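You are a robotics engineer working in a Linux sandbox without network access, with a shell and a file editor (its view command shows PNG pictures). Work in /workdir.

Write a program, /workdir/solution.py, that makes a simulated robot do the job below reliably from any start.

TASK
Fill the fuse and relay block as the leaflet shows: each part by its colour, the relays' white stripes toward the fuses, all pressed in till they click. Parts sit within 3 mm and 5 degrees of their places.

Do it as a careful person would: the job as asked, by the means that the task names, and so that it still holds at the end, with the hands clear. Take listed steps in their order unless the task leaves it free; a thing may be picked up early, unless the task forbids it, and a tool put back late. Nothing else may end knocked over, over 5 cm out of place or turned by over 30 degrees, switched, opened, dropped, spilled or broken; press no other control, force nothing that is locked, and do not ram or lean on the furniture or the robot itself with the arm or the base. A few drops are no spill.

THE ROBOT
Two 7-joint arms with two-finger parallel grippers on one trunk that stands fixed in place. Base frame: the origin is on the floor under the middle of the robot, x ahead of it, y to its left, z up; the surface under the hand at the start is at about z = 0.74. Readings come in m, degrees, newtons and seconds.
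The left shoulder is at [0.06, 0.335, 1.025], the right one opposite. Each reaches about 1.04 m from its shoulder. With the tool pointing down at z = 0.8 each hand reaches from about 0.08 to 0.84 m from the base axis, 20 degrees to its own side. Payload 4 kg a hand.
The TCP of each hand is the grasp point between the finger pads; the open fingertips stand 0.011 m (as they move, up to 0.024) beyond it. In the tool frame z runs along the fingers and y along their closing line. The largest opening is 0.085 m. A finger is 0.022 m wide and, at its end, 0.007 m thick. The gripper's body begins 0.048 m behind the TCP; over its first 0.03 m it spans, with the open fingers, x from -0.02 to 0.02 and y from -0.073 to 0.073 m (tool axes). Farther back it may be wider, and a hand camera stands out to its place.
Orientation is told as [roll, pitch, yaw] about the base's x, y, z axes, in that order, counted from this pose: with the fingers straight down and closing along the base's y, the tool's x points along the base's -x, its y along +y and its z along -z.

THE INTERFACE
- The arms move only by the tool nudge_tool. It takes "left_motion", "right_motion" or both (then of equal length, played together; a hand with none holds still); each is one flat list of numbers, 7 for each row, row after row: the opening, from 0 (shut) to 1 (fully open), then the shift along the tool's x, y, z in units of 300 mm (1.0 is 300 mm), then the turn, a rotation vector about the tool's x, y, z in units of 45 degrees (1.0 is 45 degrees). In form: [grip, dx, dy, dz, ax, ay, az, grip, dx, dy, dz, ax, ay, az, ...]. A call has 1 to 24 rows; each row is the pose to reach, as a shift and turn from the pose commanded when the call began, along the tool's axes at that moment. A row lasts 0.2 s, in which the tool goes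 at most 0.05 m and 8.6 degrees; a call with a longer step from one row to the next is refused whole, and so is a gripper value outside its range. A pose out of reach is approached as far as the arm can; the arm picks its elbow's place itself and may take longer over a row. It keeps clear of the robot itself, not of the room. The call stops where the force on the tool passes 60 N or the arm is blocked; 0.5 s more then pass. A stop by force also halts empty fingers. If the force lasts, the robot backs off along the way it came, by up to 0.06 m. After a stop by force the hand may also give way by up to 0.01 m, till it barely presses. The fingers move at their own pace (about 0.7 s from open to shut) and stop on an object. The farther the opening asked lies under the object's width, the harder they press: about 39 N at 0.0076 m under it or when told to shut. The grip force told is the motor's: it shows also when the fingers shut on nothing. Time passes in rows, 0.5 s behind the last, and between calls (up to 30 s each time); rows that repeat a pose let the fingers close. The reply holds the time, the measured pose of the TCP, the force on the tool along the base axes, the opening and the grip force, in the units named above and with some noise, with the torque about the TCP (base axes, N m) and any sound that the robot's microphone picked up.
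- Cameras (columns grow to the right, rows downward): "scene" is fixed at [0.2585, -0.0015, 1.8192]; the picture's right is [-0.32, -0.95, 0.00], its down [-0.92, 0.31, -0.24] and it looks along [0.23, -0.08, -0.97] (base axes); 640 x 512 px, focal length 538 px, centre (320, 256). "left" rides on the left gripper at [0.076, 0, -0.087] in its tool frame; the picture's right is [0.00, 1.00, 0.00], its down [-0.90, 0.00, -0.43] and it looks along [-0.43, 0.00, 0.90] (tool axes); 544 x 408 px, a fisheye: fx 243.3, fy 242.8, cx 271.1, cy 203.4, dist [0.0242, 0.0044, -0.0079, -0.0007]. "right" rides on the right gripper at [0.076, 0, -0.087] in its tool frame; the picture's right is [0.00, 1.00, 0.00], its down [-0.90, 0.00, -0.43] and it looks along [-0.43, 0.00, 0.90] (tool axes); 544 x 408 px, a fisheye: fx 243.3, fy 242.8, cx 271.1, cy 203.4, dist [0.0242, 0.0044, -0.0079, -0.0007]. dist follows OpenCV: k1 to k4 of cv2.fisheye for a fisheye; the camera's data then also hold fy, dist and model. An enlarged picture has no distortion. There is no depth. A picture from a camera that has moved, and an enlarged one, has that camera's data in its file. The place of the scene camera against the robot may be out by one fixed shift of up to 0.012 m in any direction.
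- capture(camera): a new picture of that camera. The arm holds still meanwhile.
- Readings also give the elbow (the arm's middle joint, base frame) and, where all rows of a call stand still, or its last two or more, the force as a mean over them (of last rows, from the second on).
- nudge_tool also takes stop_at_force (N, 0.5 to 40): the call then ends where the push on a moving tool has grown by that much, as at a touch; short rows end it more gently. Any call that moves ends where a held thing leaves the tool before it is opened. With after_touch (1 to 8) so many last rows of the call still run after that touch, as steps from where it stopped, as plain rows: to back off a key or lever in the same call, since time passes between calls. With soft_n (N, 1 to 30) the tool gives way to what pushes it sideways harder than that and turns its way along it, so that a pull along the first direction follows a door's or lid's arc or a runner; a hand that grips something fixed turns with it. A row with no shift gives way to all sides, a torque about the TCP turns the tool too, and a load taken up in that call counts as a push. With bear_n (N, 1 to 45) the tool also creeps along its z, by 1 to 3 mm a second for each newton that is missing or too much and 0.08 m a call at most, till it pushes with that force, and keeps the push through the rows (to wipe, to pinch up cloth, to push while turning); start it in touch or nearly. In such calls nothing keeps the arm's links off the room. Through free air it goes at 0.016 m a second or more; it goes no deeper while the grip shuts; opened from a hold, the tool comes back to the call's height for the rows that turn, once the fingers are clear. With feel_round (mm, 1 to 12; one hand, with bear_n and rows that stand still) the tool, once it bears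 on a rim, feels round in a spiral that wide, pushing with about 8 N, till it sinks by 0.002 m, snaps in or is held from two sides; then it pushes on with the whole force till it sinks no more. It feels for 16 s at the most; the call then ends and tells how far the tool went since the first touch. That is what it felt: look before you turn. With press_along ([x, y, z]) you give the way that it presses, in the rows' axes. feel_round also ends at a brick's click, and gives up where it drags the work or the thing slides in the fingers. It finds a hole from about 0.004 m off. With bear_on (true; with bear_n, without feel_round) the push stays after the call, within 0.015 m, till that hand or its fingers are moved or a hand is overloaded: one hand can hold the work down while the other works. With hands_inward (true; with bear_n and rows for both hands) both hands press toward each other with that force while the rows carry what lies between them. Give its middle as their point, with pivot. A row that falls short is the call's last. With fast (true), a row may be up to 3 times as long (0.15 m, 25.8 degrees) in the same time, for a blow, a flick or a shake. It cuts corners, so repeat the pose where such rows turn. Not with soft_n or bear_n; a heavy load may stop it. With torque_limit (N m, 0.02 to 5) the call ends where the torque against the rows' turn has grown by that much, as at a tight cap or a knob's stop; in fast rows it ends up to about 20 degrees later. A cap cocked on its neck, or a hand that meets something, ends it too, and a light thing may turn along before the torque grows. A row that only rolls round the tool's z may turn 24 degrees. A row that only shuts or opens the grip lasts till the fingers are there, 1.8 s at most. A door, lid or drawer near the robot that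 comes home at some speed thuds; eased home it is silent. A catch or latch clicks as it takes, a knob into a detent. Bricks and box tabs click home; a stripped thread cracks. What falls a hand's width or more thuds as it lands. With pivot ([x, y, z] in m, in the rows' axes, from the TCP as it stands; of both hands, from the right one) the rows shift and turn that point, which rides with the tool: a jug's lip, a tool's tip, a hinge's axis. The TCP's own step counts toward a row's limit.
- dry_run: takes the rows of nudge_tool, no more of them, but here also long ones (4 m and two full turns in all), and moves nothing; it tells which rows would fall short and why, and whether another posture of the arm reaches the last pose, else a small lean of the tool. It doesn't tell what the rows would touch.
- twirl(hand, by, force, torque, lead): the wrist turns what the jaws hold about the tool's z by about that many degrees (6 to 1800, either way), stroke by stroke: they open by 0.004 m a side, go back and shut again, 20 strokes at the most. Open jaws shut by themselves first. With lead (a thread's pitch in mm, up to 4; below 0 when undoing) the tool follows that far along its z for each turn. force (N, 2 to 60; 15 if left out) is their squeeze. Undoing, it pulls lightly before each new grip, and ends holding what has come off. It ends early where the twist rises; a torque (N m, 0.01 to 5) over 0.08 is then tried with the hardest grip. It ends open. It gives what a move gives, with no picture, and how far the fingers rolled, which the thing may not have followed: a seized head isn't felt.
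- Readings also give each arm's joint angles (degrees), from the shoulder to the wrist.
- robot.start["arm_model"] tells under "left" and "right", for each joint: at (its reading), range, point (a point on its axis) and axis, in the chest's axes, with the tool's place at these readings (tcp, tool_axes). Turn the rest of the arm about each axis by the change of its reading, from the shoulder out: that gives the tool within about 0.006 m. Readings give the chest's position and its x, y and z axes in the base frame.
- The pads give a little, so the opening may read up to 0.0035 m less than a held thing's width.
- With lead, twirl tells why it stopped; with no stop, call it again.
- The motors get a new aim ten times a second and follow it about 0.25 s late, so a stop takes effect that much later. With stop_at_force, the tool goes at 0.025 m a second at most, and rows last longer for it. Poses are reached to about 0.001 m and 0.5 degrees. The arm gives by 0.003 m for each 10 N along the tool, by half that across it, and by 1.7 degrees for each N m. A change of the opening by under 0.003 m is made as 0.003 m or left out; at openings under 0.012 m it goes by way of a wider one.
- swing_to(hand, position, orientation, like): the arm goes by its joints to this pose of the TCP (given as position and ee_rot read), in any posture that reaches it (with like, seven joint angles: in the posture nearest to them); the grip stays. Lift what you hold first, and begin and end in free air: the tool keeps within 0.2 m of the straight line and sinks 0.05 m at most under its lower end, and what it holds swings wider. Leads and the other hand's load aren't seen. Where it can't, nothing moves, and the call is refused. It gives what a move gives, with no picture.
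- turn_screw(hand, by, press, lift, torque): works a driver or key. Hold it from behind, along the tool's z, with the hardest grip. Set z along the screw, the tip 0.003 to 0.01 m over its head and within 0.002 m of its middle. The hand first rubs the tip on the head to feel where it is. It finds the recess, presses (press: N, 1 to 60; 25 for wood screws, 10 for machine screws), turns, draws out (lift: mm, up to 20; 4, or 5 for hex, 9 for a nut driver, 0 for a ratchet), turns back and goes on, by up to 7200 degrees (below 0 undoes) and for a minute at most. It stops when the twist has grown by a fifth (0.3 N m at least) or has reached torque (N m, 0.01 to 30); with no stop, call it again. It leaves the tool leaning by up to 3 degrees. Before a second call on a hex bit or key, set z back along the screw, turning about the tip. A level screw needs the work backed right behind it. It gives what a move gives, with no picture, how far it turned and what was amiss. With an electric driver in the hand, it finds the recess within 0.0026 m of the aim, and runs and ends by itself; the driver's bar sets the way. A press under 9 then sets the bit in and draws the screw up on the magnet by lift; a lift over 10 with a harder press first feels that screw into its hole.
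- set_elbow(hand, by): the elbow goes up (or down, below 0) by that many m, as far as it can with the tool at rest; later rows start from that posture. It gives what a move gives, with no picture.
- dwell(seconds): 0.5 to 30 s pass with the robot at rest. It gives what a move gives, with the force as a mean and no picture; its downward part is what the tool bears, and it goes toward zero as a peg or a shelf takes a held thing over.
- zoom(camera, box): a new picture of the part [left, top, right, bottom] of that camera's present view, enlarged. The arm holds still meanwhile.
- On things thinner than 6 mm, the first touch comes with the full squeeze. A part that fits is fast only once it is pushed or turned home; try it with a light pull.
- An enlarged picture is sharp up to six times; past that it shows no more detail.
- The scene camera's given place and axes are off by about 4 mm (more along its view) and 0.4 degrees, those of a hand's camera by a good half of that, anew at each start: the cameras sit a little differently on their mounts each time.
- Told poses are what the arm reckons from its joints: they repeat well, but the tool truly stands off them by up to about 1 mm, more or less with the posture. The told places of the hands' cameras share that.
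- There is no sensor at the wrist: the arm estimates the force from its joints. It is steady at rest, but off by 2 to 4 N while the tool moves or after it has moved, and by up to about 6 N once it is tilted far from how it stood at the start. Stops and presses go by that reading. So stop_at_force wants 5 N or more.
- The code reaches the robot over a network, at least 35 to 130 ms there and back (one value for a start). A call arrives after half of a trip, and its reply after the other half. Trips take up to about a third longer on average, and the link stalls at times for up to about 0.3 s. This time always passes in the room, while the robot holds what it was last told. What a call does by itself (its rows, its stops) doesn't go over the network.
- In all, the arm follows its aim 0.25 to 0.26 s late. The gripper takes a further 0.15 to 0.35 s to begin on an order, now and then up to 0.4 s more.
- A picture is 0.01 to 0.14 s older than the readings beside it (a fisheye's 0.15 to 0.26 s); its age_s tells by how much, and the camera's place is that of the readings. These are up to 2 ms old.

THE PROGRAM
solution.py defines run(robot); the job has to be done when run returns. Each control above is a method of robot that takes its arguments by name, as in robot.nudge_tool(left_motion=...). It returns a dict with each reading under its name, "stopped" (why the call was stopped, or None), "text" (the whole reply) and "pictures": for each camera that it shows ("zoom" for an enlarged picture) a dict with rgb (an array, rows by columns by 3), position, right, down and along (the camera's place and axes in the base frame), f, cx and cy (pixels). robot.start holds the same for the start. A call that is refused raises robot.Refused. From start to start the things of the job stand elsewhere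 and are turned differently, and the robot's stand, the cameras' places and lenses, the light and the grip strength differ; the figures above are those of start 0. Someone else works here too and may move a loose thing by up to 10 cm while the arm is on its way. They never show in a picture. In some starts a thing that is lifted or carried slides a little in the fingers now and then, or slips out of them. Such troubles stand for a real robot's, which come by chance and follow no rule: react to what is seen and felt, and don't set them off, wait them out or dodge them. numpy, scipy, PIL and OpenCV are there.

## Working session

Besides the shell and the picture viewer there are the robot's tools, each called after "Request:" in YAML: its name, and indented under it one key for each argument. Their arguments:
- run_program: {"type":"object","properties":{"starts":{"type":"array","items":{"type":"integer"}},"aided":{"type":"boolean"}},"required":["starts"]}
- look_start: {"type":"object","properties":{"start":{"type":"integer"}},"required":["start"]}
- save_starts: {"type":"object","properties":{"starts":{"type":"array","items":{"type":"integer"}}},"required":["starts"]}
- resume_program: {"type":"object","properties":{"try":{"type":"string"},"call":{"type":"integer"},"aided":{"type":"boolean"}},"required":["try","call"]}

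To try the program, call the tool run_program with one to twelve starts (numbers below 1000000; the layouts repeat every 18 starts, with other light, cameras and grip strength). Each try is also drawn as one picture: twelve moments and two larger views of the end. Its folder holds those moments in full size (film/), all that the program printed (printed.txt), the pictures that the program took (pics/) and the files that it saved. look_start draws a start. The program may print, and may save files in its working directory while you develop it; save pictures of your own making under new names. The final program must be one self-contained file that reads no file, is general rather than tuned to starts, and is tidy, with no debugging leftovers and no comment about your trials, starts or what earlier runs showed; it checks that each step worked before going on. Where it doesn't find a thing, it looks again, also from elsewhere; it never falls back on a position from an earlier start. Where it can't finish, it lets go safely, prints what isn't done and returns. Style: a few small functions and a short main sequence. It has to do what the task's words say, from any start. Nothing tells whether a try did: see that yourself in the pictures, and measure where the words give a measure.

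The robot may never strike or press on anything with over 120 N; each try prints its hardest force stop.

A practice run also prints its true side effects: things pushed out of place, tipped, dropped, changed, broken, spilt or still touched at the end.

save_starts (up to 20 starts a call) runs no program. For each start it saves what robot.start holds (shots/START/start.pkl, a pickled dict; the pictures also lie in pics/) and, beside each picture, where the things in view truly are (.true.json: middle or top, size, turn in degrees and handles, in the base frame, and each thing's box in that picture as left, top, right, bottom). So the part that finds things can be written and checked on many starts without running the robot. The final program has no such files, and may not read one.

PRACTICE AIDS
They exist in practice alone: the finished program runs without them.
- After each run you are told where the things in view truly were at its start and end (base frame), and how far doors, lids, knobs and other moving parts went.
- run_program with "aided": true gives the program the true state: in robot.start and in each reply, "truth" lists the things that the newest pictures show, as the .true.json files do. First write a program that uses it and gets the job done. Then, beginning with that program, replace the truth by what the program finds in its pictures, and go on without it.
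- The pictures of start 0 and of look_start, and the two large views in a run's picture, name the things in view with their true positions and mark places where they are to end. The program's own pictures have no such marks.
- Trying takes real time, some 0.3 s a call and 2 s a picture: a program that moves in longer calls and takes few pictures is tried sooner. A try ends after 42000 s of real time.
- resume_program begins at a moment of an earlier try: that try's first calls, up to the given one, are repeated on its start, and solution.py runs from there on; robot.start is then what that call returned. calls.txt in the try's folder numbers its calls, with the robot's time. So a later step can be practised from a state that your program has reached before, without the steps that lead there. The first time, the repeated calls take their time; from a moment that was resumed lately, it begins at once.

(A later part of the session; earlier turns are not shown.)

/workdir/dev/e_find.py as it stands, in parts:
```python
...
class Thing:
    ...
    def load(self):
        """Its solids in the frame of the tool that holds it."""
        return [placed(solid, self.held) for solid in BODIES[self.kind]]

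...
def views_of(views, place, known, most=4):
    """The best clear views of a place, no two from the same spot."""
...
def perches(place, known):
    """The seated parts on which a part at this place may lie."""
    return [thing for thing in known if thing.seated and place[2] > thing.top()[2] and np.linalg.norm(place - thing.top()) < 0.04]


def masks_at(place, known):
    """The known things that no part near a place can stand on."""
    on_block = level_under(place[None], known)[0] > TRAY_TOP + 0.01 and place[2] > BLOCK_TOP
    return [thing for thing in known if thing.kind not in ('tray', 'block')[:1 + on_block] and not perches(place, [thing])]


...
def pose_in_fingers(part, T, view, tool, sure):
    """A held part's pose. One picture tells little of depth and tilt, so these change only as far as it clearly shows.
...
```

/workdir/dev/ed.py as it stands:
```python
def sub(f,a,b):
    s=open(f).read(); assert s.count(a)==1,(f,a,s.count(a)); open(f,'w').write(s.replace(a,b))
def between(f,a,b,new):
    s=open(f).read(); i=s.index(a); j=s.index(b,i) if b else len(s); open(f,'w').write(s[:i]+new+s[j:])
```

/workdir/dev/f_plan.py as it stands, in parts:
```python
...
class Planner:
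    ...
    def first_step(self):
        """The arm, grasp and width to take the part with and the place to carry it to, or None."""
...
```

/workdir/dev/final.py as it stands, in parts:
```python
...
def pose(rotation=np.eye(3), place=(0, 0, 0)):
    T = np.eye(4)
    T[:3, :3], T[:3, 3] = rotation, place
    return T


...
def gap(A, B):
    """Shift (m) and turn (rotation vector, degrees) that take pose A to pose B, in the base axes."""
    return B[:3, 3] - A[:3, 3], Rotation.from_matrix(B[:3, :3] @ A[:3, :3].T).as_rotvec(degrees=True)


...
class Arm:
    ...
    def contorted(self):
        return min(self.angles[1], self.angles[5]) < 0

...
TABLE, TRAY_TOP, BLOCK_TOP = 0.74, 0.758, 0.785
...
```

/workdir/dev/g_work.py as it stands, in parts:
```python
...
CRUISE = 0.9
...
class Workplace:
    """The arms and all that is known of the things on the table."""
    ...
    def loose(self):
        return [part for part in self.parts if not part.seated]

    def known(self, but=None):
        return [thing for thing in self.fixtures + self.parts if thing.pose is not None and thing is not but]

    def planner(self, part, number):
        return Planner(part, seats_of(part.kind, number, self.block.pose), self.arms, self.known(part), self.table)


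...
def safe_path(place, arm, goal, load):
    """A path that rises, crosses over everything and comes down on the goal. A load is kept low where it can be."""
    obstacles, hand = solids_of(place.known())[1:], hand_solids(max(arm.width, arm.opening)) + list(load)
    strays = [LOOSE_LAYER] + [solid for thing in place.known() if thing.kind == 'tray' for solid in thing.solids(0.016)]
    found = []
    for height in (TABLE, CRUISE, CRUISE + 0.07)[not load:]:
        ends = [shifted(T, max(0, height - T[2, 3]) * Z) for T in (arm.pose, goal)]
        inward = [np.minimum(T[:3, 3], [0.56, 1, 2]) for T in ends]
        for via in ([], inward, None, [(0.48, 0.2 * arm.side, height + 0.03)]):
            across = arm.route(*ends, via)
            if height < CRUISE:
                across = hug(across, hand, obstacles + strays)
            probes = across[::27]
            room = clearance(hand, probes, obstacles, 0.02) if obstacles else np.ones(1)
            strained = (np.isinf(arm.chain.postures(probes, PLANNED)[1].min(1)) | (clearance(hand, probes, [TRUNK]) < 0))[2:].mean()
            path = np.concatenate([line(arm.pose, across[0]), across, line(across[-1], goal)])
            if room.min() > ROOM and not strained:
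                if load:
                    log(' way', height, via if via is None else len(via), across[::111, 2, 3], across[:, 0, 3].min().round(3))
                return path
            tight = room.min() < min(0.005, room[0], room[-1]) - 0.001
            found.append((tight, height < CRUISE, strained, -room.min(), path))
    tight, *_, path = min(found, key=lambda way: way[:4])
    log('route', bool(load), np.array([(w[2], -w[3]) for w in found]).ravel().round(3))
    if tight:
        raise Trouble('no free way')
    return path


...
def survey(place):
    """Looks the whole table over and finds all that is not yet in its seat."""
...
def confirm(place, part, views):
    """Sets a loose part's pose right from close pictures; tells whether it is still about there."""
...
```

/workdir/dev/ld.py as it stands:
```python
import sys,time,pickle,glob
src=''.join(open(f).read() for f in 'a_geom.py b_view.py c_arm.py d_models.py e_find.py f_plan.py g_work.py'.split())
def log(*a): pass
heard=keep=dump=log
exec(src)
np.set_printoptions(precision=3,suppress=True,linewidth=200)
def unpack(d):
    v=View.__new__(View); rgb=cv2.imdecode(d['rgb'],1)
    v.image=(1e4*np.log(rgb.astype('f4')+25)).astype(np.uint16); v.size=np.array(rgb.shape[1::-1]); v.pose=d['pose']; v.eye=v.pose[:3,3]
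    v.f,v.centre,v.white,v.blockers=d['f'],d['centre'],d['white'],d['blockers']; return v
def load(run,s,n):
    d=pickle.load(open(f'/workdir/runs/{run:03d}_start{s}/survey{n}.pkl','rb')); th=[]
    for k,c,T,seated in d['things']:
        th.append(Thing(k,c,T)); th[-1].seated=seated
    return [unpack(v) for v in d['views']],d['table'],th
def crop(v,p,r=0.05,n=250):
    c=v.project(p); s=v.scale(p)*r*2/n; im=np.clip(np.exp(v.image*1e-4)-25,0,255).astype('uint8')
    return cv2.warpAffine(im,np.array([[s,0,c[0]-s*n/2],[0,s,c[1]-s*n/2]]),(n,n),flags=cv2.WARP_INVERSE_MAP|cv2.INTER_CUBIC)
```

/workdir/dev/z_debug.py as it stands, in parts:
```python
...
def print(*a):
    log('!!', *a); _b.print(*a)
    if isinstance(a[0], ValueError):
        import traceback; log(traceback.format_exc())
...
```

```bash
cd /workdir/dev; awk 'NF!=4' ../runs/029_start738/calls.txt | head; sed -n '108,124p;170,186p' ../runs/029_start738/log.txt | cut -c1-150; grep -n -B2 -A1 "^DROPPED" ../runs/029_start738/log.txt | grep -E "way|DROP" | cut -c1-130; grep -c contorted ../runs/02[459]_*/log.txt | cut -d: -f2 | tr '\n' ' '
```

```text
 seen black relay 735 0.93 [-1.6 -1.2 -0.1] [ 0.7  0.3 -0.4]
   #20
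 down False [0.5 0.  0.3] [ 0.3  0.3 -0.1] [0.7 0.5 0.9] 0.0375
 way 0.74 0 [0.828 0.828 0.825 0.818 0.813 0.813 0.813 0.808 0.808 0.803] 0.43
 held 0.74 0.88 [-0.2  0.3  1.1] [-0.6 -0.   0.1] 0.0281
   #21
 set False [ 0.5 -0.1 -0.4] [ 0.2 -0.2 -0.1] [1.3 0.8 2.3]
669 black relay 3 right x [60, 30] [0.43  0.3   0.754] [ 0.641 -0.102  0.799]
contorted [ 11.3  71.7 -59.7  92.6 -26.9  -3.1  95.2]
 seen black relay 650 0.91 [ 0.6  0.4 -0.3] [ 0.1  0.2 -0.7]
   #22
 down False [-0.1  0.8  0. ] [ 0.1  0.1 -0.1] [-0.5 -0.2  2.6] 0.038
contorted [ 11.6  78.7 -59.8  92.4 -12.4  -7.3  86.1]
 way 0.74 0 [0.807 0.807 0.812 0.812 0.817 0.817 0.817 0.837 0.923 1.   ] 0.43
 way 0.74 0 [1.    0.972 0.924 0.876 0.849 0.849 0.849 0.849 0.849 0.849] 0.45
 held 0.73 0.84 [ 0.2 -0.4  0.1] [-0.3 -0.   0.5] 0.0281
   #23
 touch [-0.8  0.2  0.6] [-0.   0.   0.2] [-0.  0.  1.]
 press 10 [-0.8  0.3  0.5] [ 0.1 -0.2  0.2] [-1. -1. 10.]  0
 press 20 [-1.3  0.4  0.4] [ 0.2 -0.7  0.2] [-2. -0. 19.]  0
 press 32 [-1.6  0.1  0.2] [ 0.4 -1.2  0.2] [ 1. -1. 32.]  0
 home 1071 0.96 [0.4 0.1 0.5] [ 0.1 -0.4 -0.2] true [-0.1  0.  -5.5] -90.0 1
   #32
949 yellow blade 0 right x [46, 45] [ 0.668 -0.367  0.744] [0.586 0.039 0.796]
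contorted [-25.6  40.2 -29.  120.2 -27.5 -26.2  38.8]
 seen yellow blade 637 0.81 [-0.3 -0.3 -0.1] [-0.6 -1.3 -0. ]
   #33
968 yellow blade 0 right x [2, 0] [ 0.668 -0.367  0.744] [0.43  0.    0.745]
contorted [-29.7  50.7 -35.7 120.6 -27.3 -36.6  44.6]
 seen yellow blade 607 0.86 [0.2 0.3 0.3] [0.2 1.7 0.2]
   #34
 down False [ 0.1  0.1 -0.1] [ 0.1 -0.1 -0.1] [2.3 0.  0.5] 0.0389
 way 0.74 0 [0.817 0.817 0.817 0.832 0.832 0.832 0.832 0.832 0.827 0.802] 0.43
 held 0.91 0.95 [ 0.1 -0.6  0. ] [ 0.3 -0.   0.3] 0.0283
10- way 0.74 0 [0.815 0.828 0.828 0.828 0.828 0.828 0.823 0.823 0.813 0.808] 0.422
11:DROPPED black relay [0.513 0.246 0.828] [] 0.0
70- way 0.74 0 [0.835 0.835 0.835 0.858 0.875 0.875 0.875 0.875 0.875 0.875] 0.592
71:DROPPED grey relay [ 0.633 -0.008  0.875] [] 0.0
147- way 0.74 0 [0.812 0.823 0.823 0.823 0.823 0.823 0.828 0.833 0.833 0.803] 0.43
148:DROPPED blue relay [0.515 0.105 0.833] [(0.033, [0.546, 0.114, 0.772], 90)] 0.0
259- way 0.74 0 [0.807 0.807 0.828 0.843 0.848 0.848 0.848 0.848 0.853 0.853] 0.423
260:DROPPED green blade [ 0.469 -0.014  0.838] [(0.015, [0.454, -0.012, 0.744], 90)] 0.0
300- way 0.74 0 [0.83  0.84  0.84  0.83  0.83  0.845 0.845 0.845 0.845 0.848] 0.542
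301:DROPPED orange blade [ 0.555 -0.33   0.83 ] [(0.016, [0.548, -0.315, 0.762], 90)] 0.0
418- way 0.74 0 [0.823 0.823 0.818 0.813 0.813 0.813 0.808 0.808 0.803 0.798] 0.419
419:DROPPED pink cartridge [ 0.42  -0.137  0.803] [(0.084, [0.38, -0.211, 0.747], 90)] 0.0
544- way 0.74 0 [0.825 0.825 0.825 0.83  0.825 0.84  0.845 0.845 0.845 0.849] 0.48
545:DROPPED red cartridge [ 0.508 -0.289  0.825] [(0.085, [0.59, -0.268, 0.747], 90)] 0.0
609- way 0.74 0 [0.859 0.859 0.859 0.859 0.859 0.854 0.849 0.849 0.842 0.819] 0.436
610:DROPPED white plug [ 0.588 -0.071  0.859] [] 0.0
1 2 0 1 3 2 0 0 3 1 1 2 1 5 1 4 3 0 3 0 5 1 1 2 1 0 3 2 
```

```bash
cd /workdir/dev; python - <<'E'
from ed import *
sub('g_work.py','''    found = []
    for height in (TABLE, CRUISE, CRUISE + 0.07)[not load:]:''','''    found, low = [], [TABLE] if load and not arm.contorted() else []
    for height in low + [CRUISE, CRUISE + 0.07]:''')
sub('e_find.py','''    return [thing for thing in known if thing.kind not in ('tray', 'block')[:1 + on_block] and not perches(place, [thing])]
''','''    floors = ('tray', 'block') if on_block else ('tray',)
    return [thing for thing in known if thing.kind not in floors and not perches(place, [thing])]
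''')
E
python strip.py; cat > t34.py <<'E'
from ld import *
import ld
def shots(s):
    f=open(f'../runs/029_start{s}/shots.pkl','rb')
    while True:
        try: yield pickle.load(f)
        except EOFError: return
if sys.argv[1]=='a':
  for s,ns in ((738,(84,85,113,114)),(753,(8,9))):
    for d in shots(s):
        if d['n'] in ns:
            T=pose_in_fingers(Thing(d['kind'],d['colour']),d['T0'],unpack(d['views'][0]),d['tool'],True); print(s,d['n'],gap(d['T0'],T)[0]*1e3,gap(d['T0'],T)[1])
class R: Refused=KeyError
for a in sys.argv[2:]:
    run,s,n=map(int,a.split(':')); V,table,th=load(run,s,n); t0=time.time()
    r=R(); r.start=pickle.load(open('/workdir/shots/0/start.pkl','rb')); W=Workplace(r); W.fixtures,W.parts,W.block,W.table=th[:4],th[4:],th[0],table
    old=[(str(t),t.pose) for t in W.loose()]
    if n==1:
        for t in W.parts: t.pose=None
    else: W.loose()[0].pose=None
    ld.tour=lambda p,a:V[:len(V)//2] if a.name=='left' else V[len(V)//2:]; ld.find_block=lambda *a:None; ld.usage=lambda:''
    survey(W)
    print(a,len(old),'differs:',[(str(t),None if t.pose is None else (t.pose[:3,3],t.pose[2,:3])) for t in W.loose() if t.pose is None or not any(k==str(t) and T is not None and np.linalg.norm(T[:3,3]-t.pose[:3,3])<0.004 for k,T in old)],round(time.time()-t0),flush=True)
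    if s==748:
        p=W.loose()[0]; st=W.planner(p,3).first_step(); print(p,st and (st[0].name,st[2],st[3][:3,3])); print(confirm(W,p,views_of(V,p.pose[:3,3],W.known(p))),p.pose[:3,3])
E
export OMP_NUM_THREADS=1 OPENBLAS_NUM_THREADS=1; time (python t34.py a 29:748:6 29:738:10 > /tmp/a1 2>&1 & python t34.py b 25:543:1 25:557:1 > /tmp/b1 2>&1; wait); cat /tmp/a1 /tmp/b1
```

```text
undefined self top
unused globals set()
unused attrs set()
1672 lines; longest 135 ; long functions [(22, 'find_fixture'), (22, 'postures'), (24, 'calibrate'), (24, 'safe_path'), (25, 'take'), (26, 'grasp_costs'), (27, 'press'), (29, 'insert')]
738 84 [-0.052  0.714 -0.118] [ 1.104 -0.002  1.177]
738 85 [-0.888  0.254 -2.154] [ 1.19  -0.029  0.037]
738 113 [-0.062  0.217 -0.123] [-1.165 -0.    -0.616]
738 114 [-0.167 -0.052 -2.27 ] [-0.488  0.005 -0.495]
753 8 [-0.07  -0.543 -0.113] [-0.426 -0.406  0.039]
753 9 [-0.087 -1.238 -0.108] [-0.306 -0.074 -0.565]
29:748:6 14 differs: [('black relay', (array([ 0.641, -0.054,  0.825]), array([ 0.004,  1.   , -0.009])))] 103
black relay ('right', np.float64(0.028), array([ 0.641, -0.102,  0.798]))
Traceback (most recent call last):
  File "/workdir/dev/t34.py", line 25, in <module>
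    p=W.loose()[0]; st=W.planner(p,3).first_step(); print(p,st and (st[0].name,st[2],st[3][:3,3])); print(confirm(W,p,views_of(V,p.pose[:3,3],W.known(p))),p.pose[:3,3])
                                                                                                          ~~~~~~~^^^^^^^^^^^^^^^^^^^^^^^^^^^^^^^^^^^^^^^^^
  File "<string>", line 1419, in confirm
NameError: name 'shown' is not defined. Did you mean: 'known'?
25:543:1 18 differs: [] 157
25:557:1 18 differs: [] 175
real	5m32.732s
user	7m16.255s
sys	0m1.844s
```

```bash
cd /workdir/dev; cp final.py ../solution.py; mkdir -p old7; cp [a-g]_*.py final.py old7/; python - <<'E'
import runpy; m=runpy.run_path('/workdir/solution.py'); print('run' in m)
E
grep -n -E "\blog\(|keep\(|dump\(|DEBUG|truth|open\(" ../solution.py
```

```text
True
182:        tone = np.log(cv2.GaussianBlur(picture['rgb'].astype(np.float32), (0, 0), 0.8) * gains + 25)
```

Request:
run_program:
  starts: [901,903,904,906,908,909,912,913,916,917]

```text
start 901: the program ran to its end; ended at 1801 s after 1027 calls; force stops 0; side effects: none; picture: runs/030_start901/film.png
truly, at the start (base frame, m): black cube relay middle [0.586, 0.529, 0.754], turned -157.0 degrees; blue cube relay middle [0.768, 0.446, 0.754], turned 61.0 degrees; grey cube relay middle [0.561, 0.42, 0.766], turned -91.0 degrees; black cube relay middle [0.685, 0.409, 0.754], turned 124.0 degrees; blue cube relay middle [0.617, 0.363, 0.766], turned -91.0 degrees; yellow blade fuse middle [0.547, -0.156, 0.763], turned -90.0 degrees; red blade fuse middle [0.798, -0.213, 0.744], turned -53.0 degrees; green blade fuse middle [0.703, -0.055, 0.744], turned -156.0 degrees; orange blade fuse middle [0.487, -0.328, 0.744], turned -69.0 degrees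; yellow blade fuse middle [0.827, -0.147, 0.744], turned 25.0 degrees; blue blade fuse middle [0.547, -0.1, 0.763], turned -90.0 degrees; green cartridge fuse middle [0.487, -0.269, 0.747], turned -176.0 degrees; pink cartridge fuse middle [0.548, 0.339, 0.765], turned -34.0 degrees; yellow cartridge fuse middle [0.511, 0.348, 0.765], turned 16.0 degrees; pink cartridge fuse middle [0.473, -0.115, 0.765], turned 147.0 degrees; red cartridge fuse middle [0.491, -0.156, 0.772], turned -90.0 degrees
truly, at the end (base frame, m): black cube relay middle [0.641, 0.236, 0.793], turned -90.0 degrees; blue cube relay middle [0.641, 0.052, 0.793], turned -90.0 degrees; grey cube relay middle [0.641, 0.144, 0.793], turned -90.0 degrees; black cube relay middle [0.641, 0.098, 0.793], turned -90.0 degrees; blue cube relay middle [0.641, 0.19, 0.793], turned -90.0 degrees; yellow blade fuse middle [0.585, 0.087, 0.79], turned 90.0 degrees; red blade fuse middle [0.585, 0.201, 0.79], turned -90.0 degrees; green blade fuse middle [0.585, 0.163, 0.79], turned 90.0 degrees; orange blade fuse middle [0.585, 0.125, 0.79], turned -90.0 degrees; yellow blade fuse middle [0.585, 0.239, 0.79], turned -90.0 degrees; blue blade fuse middle [0.585, 0.049, 0.79], turned 90.0 degrees; green cartridge fuse middle [0.531, 0.236, 0.789], turned 90.0 degrees; pink cartridge fuse middle [0.531, 0.19, 0.789], turned -90.0 degrees; yellow cartridge fuse middle [0.531, 0.144, 0.789], turned 90.0 degrees; pink cartridge fuse middle [0.531, 0.098, 0.789], turned 89.0 degrees; red cartridge fuse middle [0.531, 0.052, 0.789], turned -91.0 degrees
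no hold on the green blade

start 903: the program ran to its end; ended at 2291 s after 1329 calls; force stops 0; side effects: none; picture: runs/030_start903/film.png
truly, at the start (base frame, m): black cube relay middle [0.522, 0.507, 0.754], turned 129.0 degrees; blue cube relay middle [0.724, 0.469, 0.754], turned 159.0 degrees; grey cube relay middle [0.585, 0.355, 0.766], turned -90.0 degrees; black cube relay middle [0.776, 0.353, 0.754], turned -28.0 degrees; blue cube relay middle [0.705, 0.251, 0.754], turned 160.0 degrees; yellow blade fuse middle [0.516, -0.193, 0.763], turned -86.0 degrees; red blade fuse middle [0.805, -0.161, 0.744], turned 143.0 degrees; green blade fuse middle [0.69, -0.101, 0.744], turned -71.0 degrees; orange blade fuse middle [0.676, -0.346, 0.744], turned -173.0 degrees; yellow blade fuse middle [0.702, -0.188, 0.744], turned 103.0 degrees; blue blade fuse middle [0.484, -0.091, 0.744], turned -44.0 degrees; green cartridge fuse middle [0.402, -0.261, 0.747], turned -152.0 degrees; pink cartridge fuse middle [0.626, 0.307, 0.765], turned -78.0 degrees; yellow cartridge fuse middle [0.503, 0.325, 0.765], turned -24.0 degrees; pink cartridge fuse middle [0.407, -0.158, 0.749], turned 137.0 degrees; red cartridge fuse middle [0.419, -0.196, 0.749], turned -142.0 degrees
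truly, at the end (base frame, m): black cube relay middle [0.641, 0.048, 0.793], turned -90.0 degrees; blue cube relay middle [0.641, 0.14, 0.793], turned -90.0 degrees; grey cube relay middle [0.641, 0.094, 0.793], turned -90.0 degrees; black cube relay middle [0.641, 0.186, 0.793], turned -90.0 degrees; blue cube relay middle [0.641, 0.002, 0.793], turned -90.0 degrees; yellow blade fuse middle [0.585, 0.037, 0.79], turned -90.0 degrees; red blade fuse middle [0.585, 0.151, 0.79], turned -90.0 degrees; green blade fuse middle [0.585, 0.113, 0.79], turned -90.0 degrees; orange blade fuse middle [0.585, 0.075, 0.79], turned -90.0 degrees; yellow blade fuse middle [0.585, 0.189, 0.79], turned -90.0 degrees; blue blade fuse middle [0.585, -0.001, 0.79], turned -90.0 degrees; green cartridge fuse middle [0.531, 0.186, 0.788], turned -90.0 degrees; pink cartridge fuse middle [0.531, 0.14, 0.789], turned -91.0 degrees; yellow cartridge fuse middle [0.531, 0.094, 0.789], turned 89.0 degrees; pink cartridge fuse middle [0.531, 0.048, 0.789], turned -89.0 degrees; red cartridge fuse middle [0.531, 0.002, 0.789], turned 90.0 degrees
the pink cartridge slipped out
the pink cartridge slipped out
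the red cartridge slipped out

start 904: the program ran to its end; ended at 1756 s after 967 calls; force stops 0; side effects: none; picture: runs/030_start904/film.png
truly, at the start (base frame, m): black cube relay middle [0.604, 0.339, 0.766], turned -84.0 degrees; blue cube relay middle [0.681, 0.443, 0.754], turned 120.0 degrees; grey cube relay middle [0.609, 0.283, 0.766], turned -84.0 degrees; black cube relay middle [0.745, 0.262, 0.754], turned 146.0 degrees; blue cube relay middle [0.771, 0.199, 0.754], turned -52.0 degrees; yellow blade fuse middle [0.635, -0.265, 0.763], turned -90.0 degrees; red blade fuse middle [0.772, -0.34, 0.744], turned 171.0 degrees; green blade fuse middle [0.683, -0.161, 0.745], turned 108.0 degrees; orange blade fuse middle [0.502, -0.311, 0.744], turned 64.0 degrees; yellow blade fuse middle [0.881, -0.221, 0.744], turned 22.0 degrees; blue blade fuse middle [0.644, -0.159, 0.744], turned 132.0 degrees; green cartridge fuse middle [0.582, -0.381, 0.747], turned -180.0 degrees; pink cartridge fuse middle [0.642, 0.243, 0.765], turned -86.0 degrees; yellow cartridge fuse middle [0.489, 0.195, 0.747], turned 157.0 degrees; pink cartridge fuse middle [0.546, -0.162, 0.747], turned 144.0 degrees; red cartridge fuse middle [0.519, -0.29, 0.75], turned -102.0 degrees
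truly, at the end (base frame, m): black cube relay middle [0.691, 0.136, 0.793], turned -90.0 degrees; blue cube relay middle [0.691, 0.09, 0.793], turned -91.0 degrees; grey cube relay middle [0.691, 0.044, 0.793], turned -90.0 degrees; black cube relay middle [0.691, -0.002, 0.794], turned -90.0 degrees; blue cube relay middle [0.692, -0.048, 0.794], turned -90.0 degrees; yellow blade fuse middle [0.635, -0.013, 0.79], turned 90.0 degrees; red blade fuse middle [0.635, 0.101, 0.79], turned -90.0 degrees; green blade fuse middle [0.635, 0.063, 0.79], turned 90.0 degrees; orange blade fuse middle [0.635, 0.025, 0.79], turned -90.0 degrees; yellow blade fuse middle [0.635, 0.139, 0.79], turned -90.0 degrees; blue blade fuse middle [0.635, -0.051, 0.79], turned -90.0 degrees; green cartridge fuse middle [0.581, 0.136, 0.789], turned 89.0 degrees; pink cartridge fuse middle [0.581, -0.002, 0.789], turned 89.0 degrees; yellow cartridge fuse middle [0.581, 0.044, 0.789], turned -89.0 degrees; pink cartridge fuse middle [0.581, 0.09, 0.789], turned 91.0 degrees; red cartridge fuse middle [0.581, -0.048, 0.789], turned -89.0 degrees

start 906: the program ran to its end; ended at 1658 s after 943 calls; force stops 1, the hardest at 60 N; side effects: none; picture: runs/030_start906/film.png
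truly, at the start (base frame, m): black cube relay middle [0.462, 0.342, 0.754], turned -99.0 degrees; blue cube relay middle [0.706, 0.228, 0.754], turned -97.0 degrees; grey cube relay middle [0.585, 0.205, 0.766], turned -90.0 degrees; black cube relay middle [0.641, 0.205, 0.766], turned -90.0 degrees; blue cube relay middle [0.698, 0.056, 0.754], turned -172.0 degrees; yellow blade fuse middle [0.585, -0.365, 0.763], turned -90.0 degrees; red blade fuse middle [0.661, -0.505, 0.744], turned -1.0 degrees; green blade fuse middle [0.667, -0.281, 0.763], turned 56.0 degrees; orange blade fuse middle [0.517, -0.506, 0.744], turned 59.0 degrees; yellow blade fuse middle [0.641, -0.365, 0.763], turned -90.0 degrees; blue blade fuse middle [0.585, -0.309, 0.763], turned -90.0 degrees; green cartridge fuse middle [0.458, -0.462, 0.747], turned 110.0 degrees; pink cartridge fuse middle [0.575, 0.108, 0.756], turned 1.0 degrees; yellow cartridge fuse middle [0.522, 0.17, 0.765], turned -98.0 degrees; pink cartridge fuse middle [0.486, -0.253, 0.747], turned 117.0 degrees; red cartridge fuse middle [0.451, -0.362, 0.747], turned -94.0 degrees
truly, at the end (base frame, m): black cube relay middle [0.641, 0.036, 0.793], turned -90.0 degrees; blue cube relay middle [0.641, -0.148, 0.793], turned -90.0 degrees; grey cube relay middle [0.641, -0.056, 0.793], turned -90.0 degrees; black cube relay middle [0.641, -0.102, 0.793], turned -90.0 degrees; blue cube relay middle [0.641, -0.01, 0.793], turned -90.0 degrees; yellow blade fuse middle [0.585, 0.039, 0.79], turned -90.0 degrees; red blade fuse middle [0.585, 0.001, 0.79], turned -90.0 degrees; green blade fuse middle [0.585, -0.037, 0.79], turned 90.0 degrees; orange blade fuse middle [0.585, -0.075, 0.79], turned -90.0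 degrees; yellow blade fuse middle [0.585, -0.113, 0.79], turned -90.0 degrees; blue blade fuse middle [0.585, -0.151, 0.79], turned -90.0 degrees; green cartridge fuse middle [0.531, 0.036, 0.788], turned 89.0 degrees; pink cartridge fuse middle [0.531, -0.102, 0.789], turned 91.0 degrees; yellow cartridge fuse middle [0.531, -0.056, 0.789], turned 89.0 degrees; pink cartridge fuse middle [0.531, -0.01, 0.789], turned 91.0 degrees; red cartridge fuse middle [0.531, -0.148, 0.789], turned 91.0 degrees

start 908: the program ran to its end; ended at 1702 s after 991 calls; force stops 0; side effects: none; picture: runs/030_start908/film.png
truly, at the start (base frame, m): black cube relay middle [0.585, 0.261, 0.766], turned -90.0 degrees; blue cube relay middle [0.641, 0.261, 0.766], turned -90.0 degrees; grey cube relay middle [0.585, 0.205, 0.766], turned -90.0 degrees; black cube relay middle [0.641, 0.205, 0.766], turned -90.0 degrees; blue cube relay middle [0.641, 0.149, 0.766], turned -90.0 degrees; yellow blade fuse middle [0.585, -0.365, 0.763], turned -90.0 degrees; red blade fuse middle [0.549, -0.488, 0.744], turned 154.0 degrees; green blade fuse middle [0.641, -0.309, 0.763], turned -90.0 degrees; orange blade fuse middle [0.585, -0.421, 0.763], turned -90.0 degrees; yellow blade fuse middle [0.641, -0.365, 0.763], turned -90.0 degrees; blue blade fuse middle [0.591, -0.245, 0.744], turned -164.0 degrees; green cartridge fuse middle [0.433, -0.399, 0.747], turned 12.0 degrees; pink cartridge fuse middle [0.606, 0.083, 0.747], turned -49.0 degrees; yellow cartridge fuse middle [0.452, 0.084, 0.747], turned 176.0 degrees; pink cartridge fuse middle [0.429, -0.293, 0.747], turned -5.0 degrees; red cartridge fuse middle [0.456, -0.335, 0.747], turned -57.0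 degrees
truly, at the end (base frame, m): black cube relay middle [0.641, 0.036, 0.793], turned -90.0 degrees; blue cube relay middle [0.641, -0.148, 0.793], turned -91.0 degrees; grey cube relay middle [0.641, -0.056, 0.793], turned -90.0 degrees; black cube relay middle [0.641, -0.102, 0.793], turned -90.0 degrees; blue cube relay middle [0.641, -0.01, 0.793], turned -91.0 degrees; yellow blade fuse middle [0.585, 0.039, 0.79], turned -90.0 degrees; red blade fuse middle [0.585, 0.001, 0.79], turned 90.0 degrees; green blade fuse middle [0.585, -0.037, 0.79], turned -90.0 degrees; orange blade fuse middle [0.585, -0.075, 0.79], turned -90.0 degrees; yellow blade fuse middle [0.585, -0.113, 0.79], turned -90.0 degrees; blue blade fuse middle [0.585, -0.151, 0.79], turned 90.0 degrees; green cartridge fuse middle [0.531, 0.036, 0.789], turned -90.0 degrees; pink cartridge fuse middle [0.531, -0.102, 0.788], turned 91.0 degrees; yellow cartridge fuse middle [0.531, -0.056, 0.789], turned 91.0 degrees; pink cartridge fuse middle [0.531, -0.01, 0.789], turned 89.0 degrees; red cartridge fuse middle [0.531, -0.148, 0.789], turned 91.0 degrees
the green cartridge slipped out

start 909: the program ran to its end; ended at 1763 s after 982 calls; force stops 0; side effects: none; picture: runs/030_start909/film.png
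truly, at the start (base frame, m): black cube relay middle [0.641, 0.387, 0.766], turned -89.0 degrees; blue cube relay middle [0.828, 0.29, 0.754], turned 63.0 degrees; grey cube relay middle [0.642, 0.331, 0.766], turned -89.0 degrees; black cube relay middle [0.698, 0.332, 0.766], turned -89.0 degrees; blue cube relay middle [0.701, 0.206, 0.754], turned 175.0 degrees; yellow blade fuse middle [0.635, -0.265, 0.763], turned -90.0 degrees; red blade fuse middle [0.869, -0.301, 0.744], turned 76.0 degrees; green blade fuse middle [0.761, -0.213, 0.744], turned 105.0 degrees; orange blade fuse middle [0.699, -0.415, 0.744], turned 46.0 degrees; yellow blade fuse middle [0.768, -0.147, 0.744], turned -7.0 degrees; blue blade fuse middle [0.635, -0.209, 0.763], turned -90.0 degrees; green cartridge fuse middle [0.514, -0.374, 0.747], turned -74.0 degrees; pink cartridge fuse middle [0.612, 0.198, 0.749], turned -134.0 degrees; yellow cartridge fuse middle [0.528, 0.274, 0.747], turned -49.0 degrees; pink cartridge fuse middle [0.559, -0.159, 0.747], turned -159.0 degrees; red cartridge fuse middle [0.535, -0.301, 0.747], turned -28.0 degrees
truly, at the end (base frame, m): black cube relay middle [0.691, -0.002, 0.793], turned -90.0 degrees; blue cube relay middle [0.691, 0.09, 0.793], turned -90.0 degrees; grey cube relay middle [0.691, 0.044, 0.793], turned -90.0 degrees; black cube relay middle [0.691, 0.136, 0.793], turned -90.0 degrees; blue cube relay middle [0.691, -0.048, 0.793], turned -90.0 degrees; yellow blade fuse middle [0.635, -0.013, 0.79], turned 90.0 degrees; red blade fuse middle [0.635, 0.101, 0.79], turned -90.0 degrees; green blade fuse middle [0.635, 0.063, 0.79], turned 90.0 degrees; orange blade fuse middle [0.635, 0.025, 0.79], turned -90.0 degrees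; yellow blade fuse middle [0.635, 0.139, 0.79], turned 90.0 degrees; blue blade fuse middle [0.635, -0.051, 0.79], turned -90.0 degrees; green cartridge fuse middle [0.581, 0.136, 0.789], turned 91.0 degrees; pink cartridge fuse middle [0.581, -0.002, 0.789], turned -89.0 degrees; yellow cartridge fuse middle [0.581, 0.044, 0.789], turned 90.0 degrees; pink cartridge fuse middle [0.581, 0.09, 0.789], turned 91.0 degrees; red cartridge fuse middle [0.581, -0.048, 0.788], turned 90.0 degrees

start 912: the program ran to its end; ended at 2078 s after 1175 calls; force stops 0; side effects: none; picture: runs/030_start912/film.png
truly, at the start (base frame, m): black cube relay middle [0.56, 0.386, 0.766], turned -95.0 degrees; blue cube relay middle [0.85, 0.242, 0.754], turned -173.0 degrees; grey cube relay middle [0.554, 0.33, 0.766], turned -95.0 degrees; black cube relay middle [0.61, 0.325, 0.766], turned -95.0 degrees; blue cube relay middle [0.722, 0.253, 0.754], turned -171.0 degrees; yellow blade fuse middle [0.484, -0.28, 0.763], turned -91.0 degrees; red blade fuse middle [0.8, -0.318, 0.744], turned 19.0 degrees; green blade fuse middle [0.693, -0.158, 0.744], turned -7.0 degrees; orange blade fuse middle [0.483, -0.336, 0.763], turned -91.0 degrees; yellow blade fuse middle [0.54, -0.282, 0.763], turned -91.0 degrees; blue blade fuse middle [0.449, -0.065, 0.744], turned -38.0 degrees; green cartridge fuse middle [0.374, -0.305, 0.754], turned -85.0 degrees; pink cartridge fuse middle [0.611, 0.197, 0.747], turned -176.0 degrees; yellow cartridge fuse middle [0.492, 0.299, 0.765], turned 103.0 degrees; pink cartridge fuse middle [0.488, -0.144, 0.747], turned 10.0 degrees; red cartridge fuse middle [0.426, -0.228, 0.765], turned 58.0 degrees
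truly, at the end (base frame, m): black cube relay middle [0.641, -0.002, 0.793], turned -90.0 degrees; blue cube relay middle [0.641, -0.048, 0.793], turned -90.0 degrees; grey cube relay middle [0.641, 0.044, 0.793], turned -90.0 degrees; black cube relay middle [0.641, 0.136, 0.793], turned -90.0 degrees; blue cube relay middle [0.641, 0.09, 0.793], turned -90.0 degrees; yellow blade fuse middle [0.585, -0.013, 0.79], turned 90.0 degrees; red blade fuse middle [0.585, 0.101, 0.79], turned -90.0 degrees; green blade fuse middle [0.585, 0.063, 0.79], turned -90.0 degrees; orange blade fuse middle [0.585, 0.025, 0.79], turned -90.0 degrees; yellow blade fuse middle [0.585, 0.139, 0.79], turned 90.0 degrees; blue blade fuse middle [0.585, -0.051, 0.79], turned -90.0 degrees; green cartridge fuse middle [0.531, 0.136, 0.789], turned -89.0 degrees; pink cartridge fuse middle [0.531, -0.002, 0.789], turned 91.0 degrees; yellow cartridge fuse middle [0.531, 0.044, 0.789], turned 90.0 degrees; pink cartridge fuse middle [0.531, 0.09, 0.789], turned 90.0 degrees; red cartridge fuse middle [0.531, -0.048, 0.789], turned 90.0 degrees
the green blade slipped out
no hold on the green cartridge

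start 913: the program ran to its end; ended at 1845 s after 1056 calls; force stops 0; side effects: none; picture: runs/030_start913/film.png
truly, at the start (base frame, m): black cube relay middle [0.648, 0.342, 0.754], turned -135.0 degrees; blue cube relay middle [0.796, 0.152, 0.754], turned -94.0 degrees; grey cube relay middle [0.585, 0.205, 0.766], turned -90.0 degrees; black cube relay middle [0.712, 0.213, 0.754], turned 104.0 degrees; blue cube relay middle [0.641, 0.149, 0.766], turned -90.0 degrees; yellow blade fuse middle [0.585, -0.365, 0.763], turned -90.0 degrees; red blade fuse middle [0.492, -0.518, 0.744], turned 167.0 degrees; green blade fuse middle [0.687, -0.271, 0.744], turned 131.0 degrees; orange blade fuse middle [0.598, -0.534, 0.744], turned -133.0 degrees; yellow blade fuse middle [0.693, -0.341, 0.744], turned 109.0 degrees; blue blade fuse middle [0.462, -0.171, 0.744], turned 118.0 degrees; green cartridge fuse middle [0.52, -0.448, 0.765], turned 103.0 degrees; pink cartridge fuse middle [0.589, 0.138, 0.765], turned -167.0 degrees; yellow cartridge fuse middle [0.472, 0.123, 0.747], turned 94.0 degrees; pink cartridge fuse middle [0.524, -0.263, 0.754], turned 167.0 degrees; red cartridge fuse middle [0.456, -0.331, 0.747], turned 156.0 degrees
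truly, at the end (base frame, m): black cube relay middle [0.641, -0.102, 0.793], turned -90.0 degrees; blue cube relay middle [0.641, -0.01, 0.793], turned -90.0 degrees; grey cube relay middle [0.641, -0.056, 0.793], turned -90.0 degrees; black cube relay middle [0.641, 0.036, 0.793], turned -89.0 degrees; blue cube relay middle [0.641, -0.148, 0.793], turned -90.0 degrees; yellow blade fuse middle [0.585, -0.113, 0.79], turned -90.0 degrees; red blade fuse middle [0.585, 0.001, 0.79], turned 90.0 degrees; green blade fuse middle [0.585, -0.037, 0.79], turned -90.0 degrees; orange blade fuse middle [0.585, -0.075, 0.79], turned -90.0 degrees; yellow blade fuse middle [0.585, 0.039, 0.79], turned 90.0 degrees; blue blade fuse middle [0.585, -0.151, 0.79], turned 90.0 degrees; green cartridge fuse middle [0.531, 0.036, 0.789], turned 90.0 degrees; pink cartridge fuse middle [0.531, -0.01, 0.788], turned 91.0 degrees; yellow cartridge fuse middle [0.531, -0.056, 0.789], turned 91.0 degrees; pink cartridge fuse middle [0.531, -0.102, 0.789], turned 91.0 degrees; red cartridge fuse middle [0.531, -0.148, 0.789], turned 90.0 degrees
the hand met something

start 916: the program ran to its end; ended at 2025 s after 1122 calls; force stops 0; side effects: none; picture: runs/030_start916/film.png
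truly, at the start (base frame, m): black cube relay middle [0.564, 0.391, 0.754], turned 17.0 degrees; blue cube relay middle [0.598, 0.331, 0.766], turned -102.0 degrees; grey cube relay middle [0.531, 0.288, 0.766], turned -102.0 degrees; black cube relay middle [0.844, 0.242, 0.754], turned 82.0 degrees; blue cube relay middle [0.699, 0.136, 0.754], turned -39.0 degrees; yellow blade fuse middle [0.585, -0.265, 0.763], turned -90.0 degrees; red blade fuse middle [0.711, -0.202, 0.744], turned 111.0 degrees; green blade fuse middle [0.696, -0.067, 0.744], turned -177.0 degrees; orange blade fuse middle [0.694, -0.394, 0.744], turned -31.0 degrees; yellow blade fuse middle [0.717, -0.308, 0.744], turned 61.0 degrees; blue blade fuse middle [0.603, -0.144, 0.744], turned 0.0 degrees; green cartridge fuse middle [0.483, -0.309, 0.747], turned 102.0 degrees; pink cartridge fuse middle [0.536, 0.187, 0.758], turned 123.0 degrees; yellow cartridge fuse middle [0.403, 0.231, 0.749], turned 163.0 degrees; pink cartridge fuse middle [0.556, -0.196, 0.765], turned -74.0 degrees; red cartridge fuse middle [0.546, -0.244, 0.765], turned -39.0 degrees
truly, at the end (base frame, m): black cube relay middle [0.641, -0.002, 0.793], turned -90.0 degrees; blue cube relay middle [0.641, 0.09, 0.793], turned -90.0 degrees; grey cube relay middle [0.641, 0.044, 0.793], turned -90.0 degrees; black cube relay middle [0.641, 0.136, 0.793], turned -89.0 degrees; blue cube relay middle [0.641, -0.048, 0.793], turned -90.0 degrees; yellow blade fuse middle [0.585, -0.013, 0.79], turned -90.0 degrees; red blade fuse middle [0.585, 0.101, 0.79], turned -90.0 degrees; green blade fuse middle [0.585, 0.063, 0.79], turned -90.0 degrees; orange blade fuse middle [0.585, 0.025, 0.79], turned -90.0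 degrees; yellow blade fuse middle [0.585, 0.139, 0.79], turned -90.0 degrees; blue blade fuse middle [0.585, -0.051, 0.79], turned -90.0 degrees; green cartridge fuse middle [0.531, 0.136, 0.789], turned 90.0 degrees; pink cartridge fuse middle [0.531, -0.002, 0.789], turned -91.0 degrees; yellow cartridge fuse middle [0.531, 0.044, 0.789], turned 90.0 degrees; pink cartridge fuse middle [0.531, 0.09, 0.789], turned 90.0 degrees; red cartridge fuse middle [0.531, -0.048, 0.789], turned 90.0 degrees
the brown plug is not home

start 917: the program ran to its end; ended at 1830 s after 1082 calls; force stops 0; side effects: none; picture: runs/030_start917/film.png
truly, at the start (base frame, m): black cube relay middle [0.585, 0.411, 0.766], turned -90.0 degrees; blue cube relay middle [0.741, 0.433, 0.754], turned -73.0 degrees; grey cube relay middle [0.585, 0.355, 0.766], turned -90.0 degrees; black cube relay middle [0.721, 0.31, 0.754], turned -1.0 degrees; blue cube relay middle [0.726, 0.233, 0.754], turned -125.0 degrees; yellow blade fuse middle [0.585, -0.215, 0.763], turned -90.0 degrees; red blade fuse middle [0.745, -0.319, 0.744], turned -114.0 degrees; green blade fuse middle [0.709, -0.12, 0.744], turned -108.0 degrees; orange blade fuse middle [0.424, -0.275, 0.744], turned 129.0 degrees; yellow blade fuse middle [0.786, -0.211, 0.744], turned 169.0 degrees; blue blade fuse middle [0.469, 0.018, 0.744], turned 114.0 degrees; green cartridge fuse middle [0.509, -0.318, 0.749], turned -158.0 degrees; pink cartridge fuse middle [0.589, 0.245, 0.747], turned -160.0 degrees; yellow cartridge fuse middle [0.491, 0.265, 0.749], turned -164.0 degrees; pink cartridge fuse middle [0.483, -0.149, 0.747], turned -178.0 degrees; red cartridge fuse middle [0.484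, -0.222, 0.747], turned 159.0 degrees
truly, at the end (base frame, m): black cube relay middle [0.641, 0.048, 0.793], turned -90.0 degrees; blue cube relay middle [0.641, 0.14, 0.793], turned -89.0 degrees; grey cube relay middle [0.641, 0.094, 0.793], turned -90.0 degrees; black cube relay middle [0.641, 0.186, 0.793], turned -90.0 degrees; blue cube relay middle [0.641, 0.002, 0.793], turned -90.0 degrees; yellow blade fuse middle [0.585, 0.037, 0.79], turned -90.0 degrees; red blade fuse middle [0.585, 0.151, 0.79], turned -90.0 degrees; green blade fuse middle [0.585, 0.113, 0.79], turned -90.0 degrees; orange blade fuse middle [0.585, 0.075, 0.79], turned -90.0 degrees; yellow blade fuse middle [0.585, 0.189, 0.79], turned -90.0 degrees; blue blade fuse middle [0.585, -0.001, 0.79], turned 90.0 degrees; green cartridge fuse middle [0.531, 0.186, 0.789], turned 90.0 degrees; pink cartridge fuse middle [0.531, 0.14, 0.789], turned 91.0 degrees; yellow cartridge fuse middle [0.531, 0.094, 0.789], turned -91.0 degrees; pink cartridge fuse middle [0.531, 0.048, 0.789], turned 89.0 degrees; red cartridge fuse middle [0.531, 0.002, 0.789], turned 91.0 degrees
no hold on the green blade
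```

```bash
cd /workdir; ls; ls runs | tail -20; ls runs/030_start916 runs/030_start916/film; cmp solution.py dev/final.py && echo same; wc -l solution.py
```

```text
dev
pics
runs
shots
solution.py
start0
truth.txt
027_start728
028_start728
029_start738
029_start740
029_start741
029_start743
029_start746
029_start748
029_start753
029_start754
030_start901
030_start903
030_start904
030_start906
030_start908
030_start909
030_start912
030_start913
030_start916
030_start917
runs/030_start916:
calls.txt
film
film.png
pics
printed.txt
solution.py

runs/030_start916/film:
00_0s.png
01_55s.png
02_120s.png
03_228s.png
04_319s.png
05_494s.png
06_678s.png
07_983s.png
08_1148s.png
09_1416s.png
10_1658s.png
11_2025s.png
same
1672 solution.py
```

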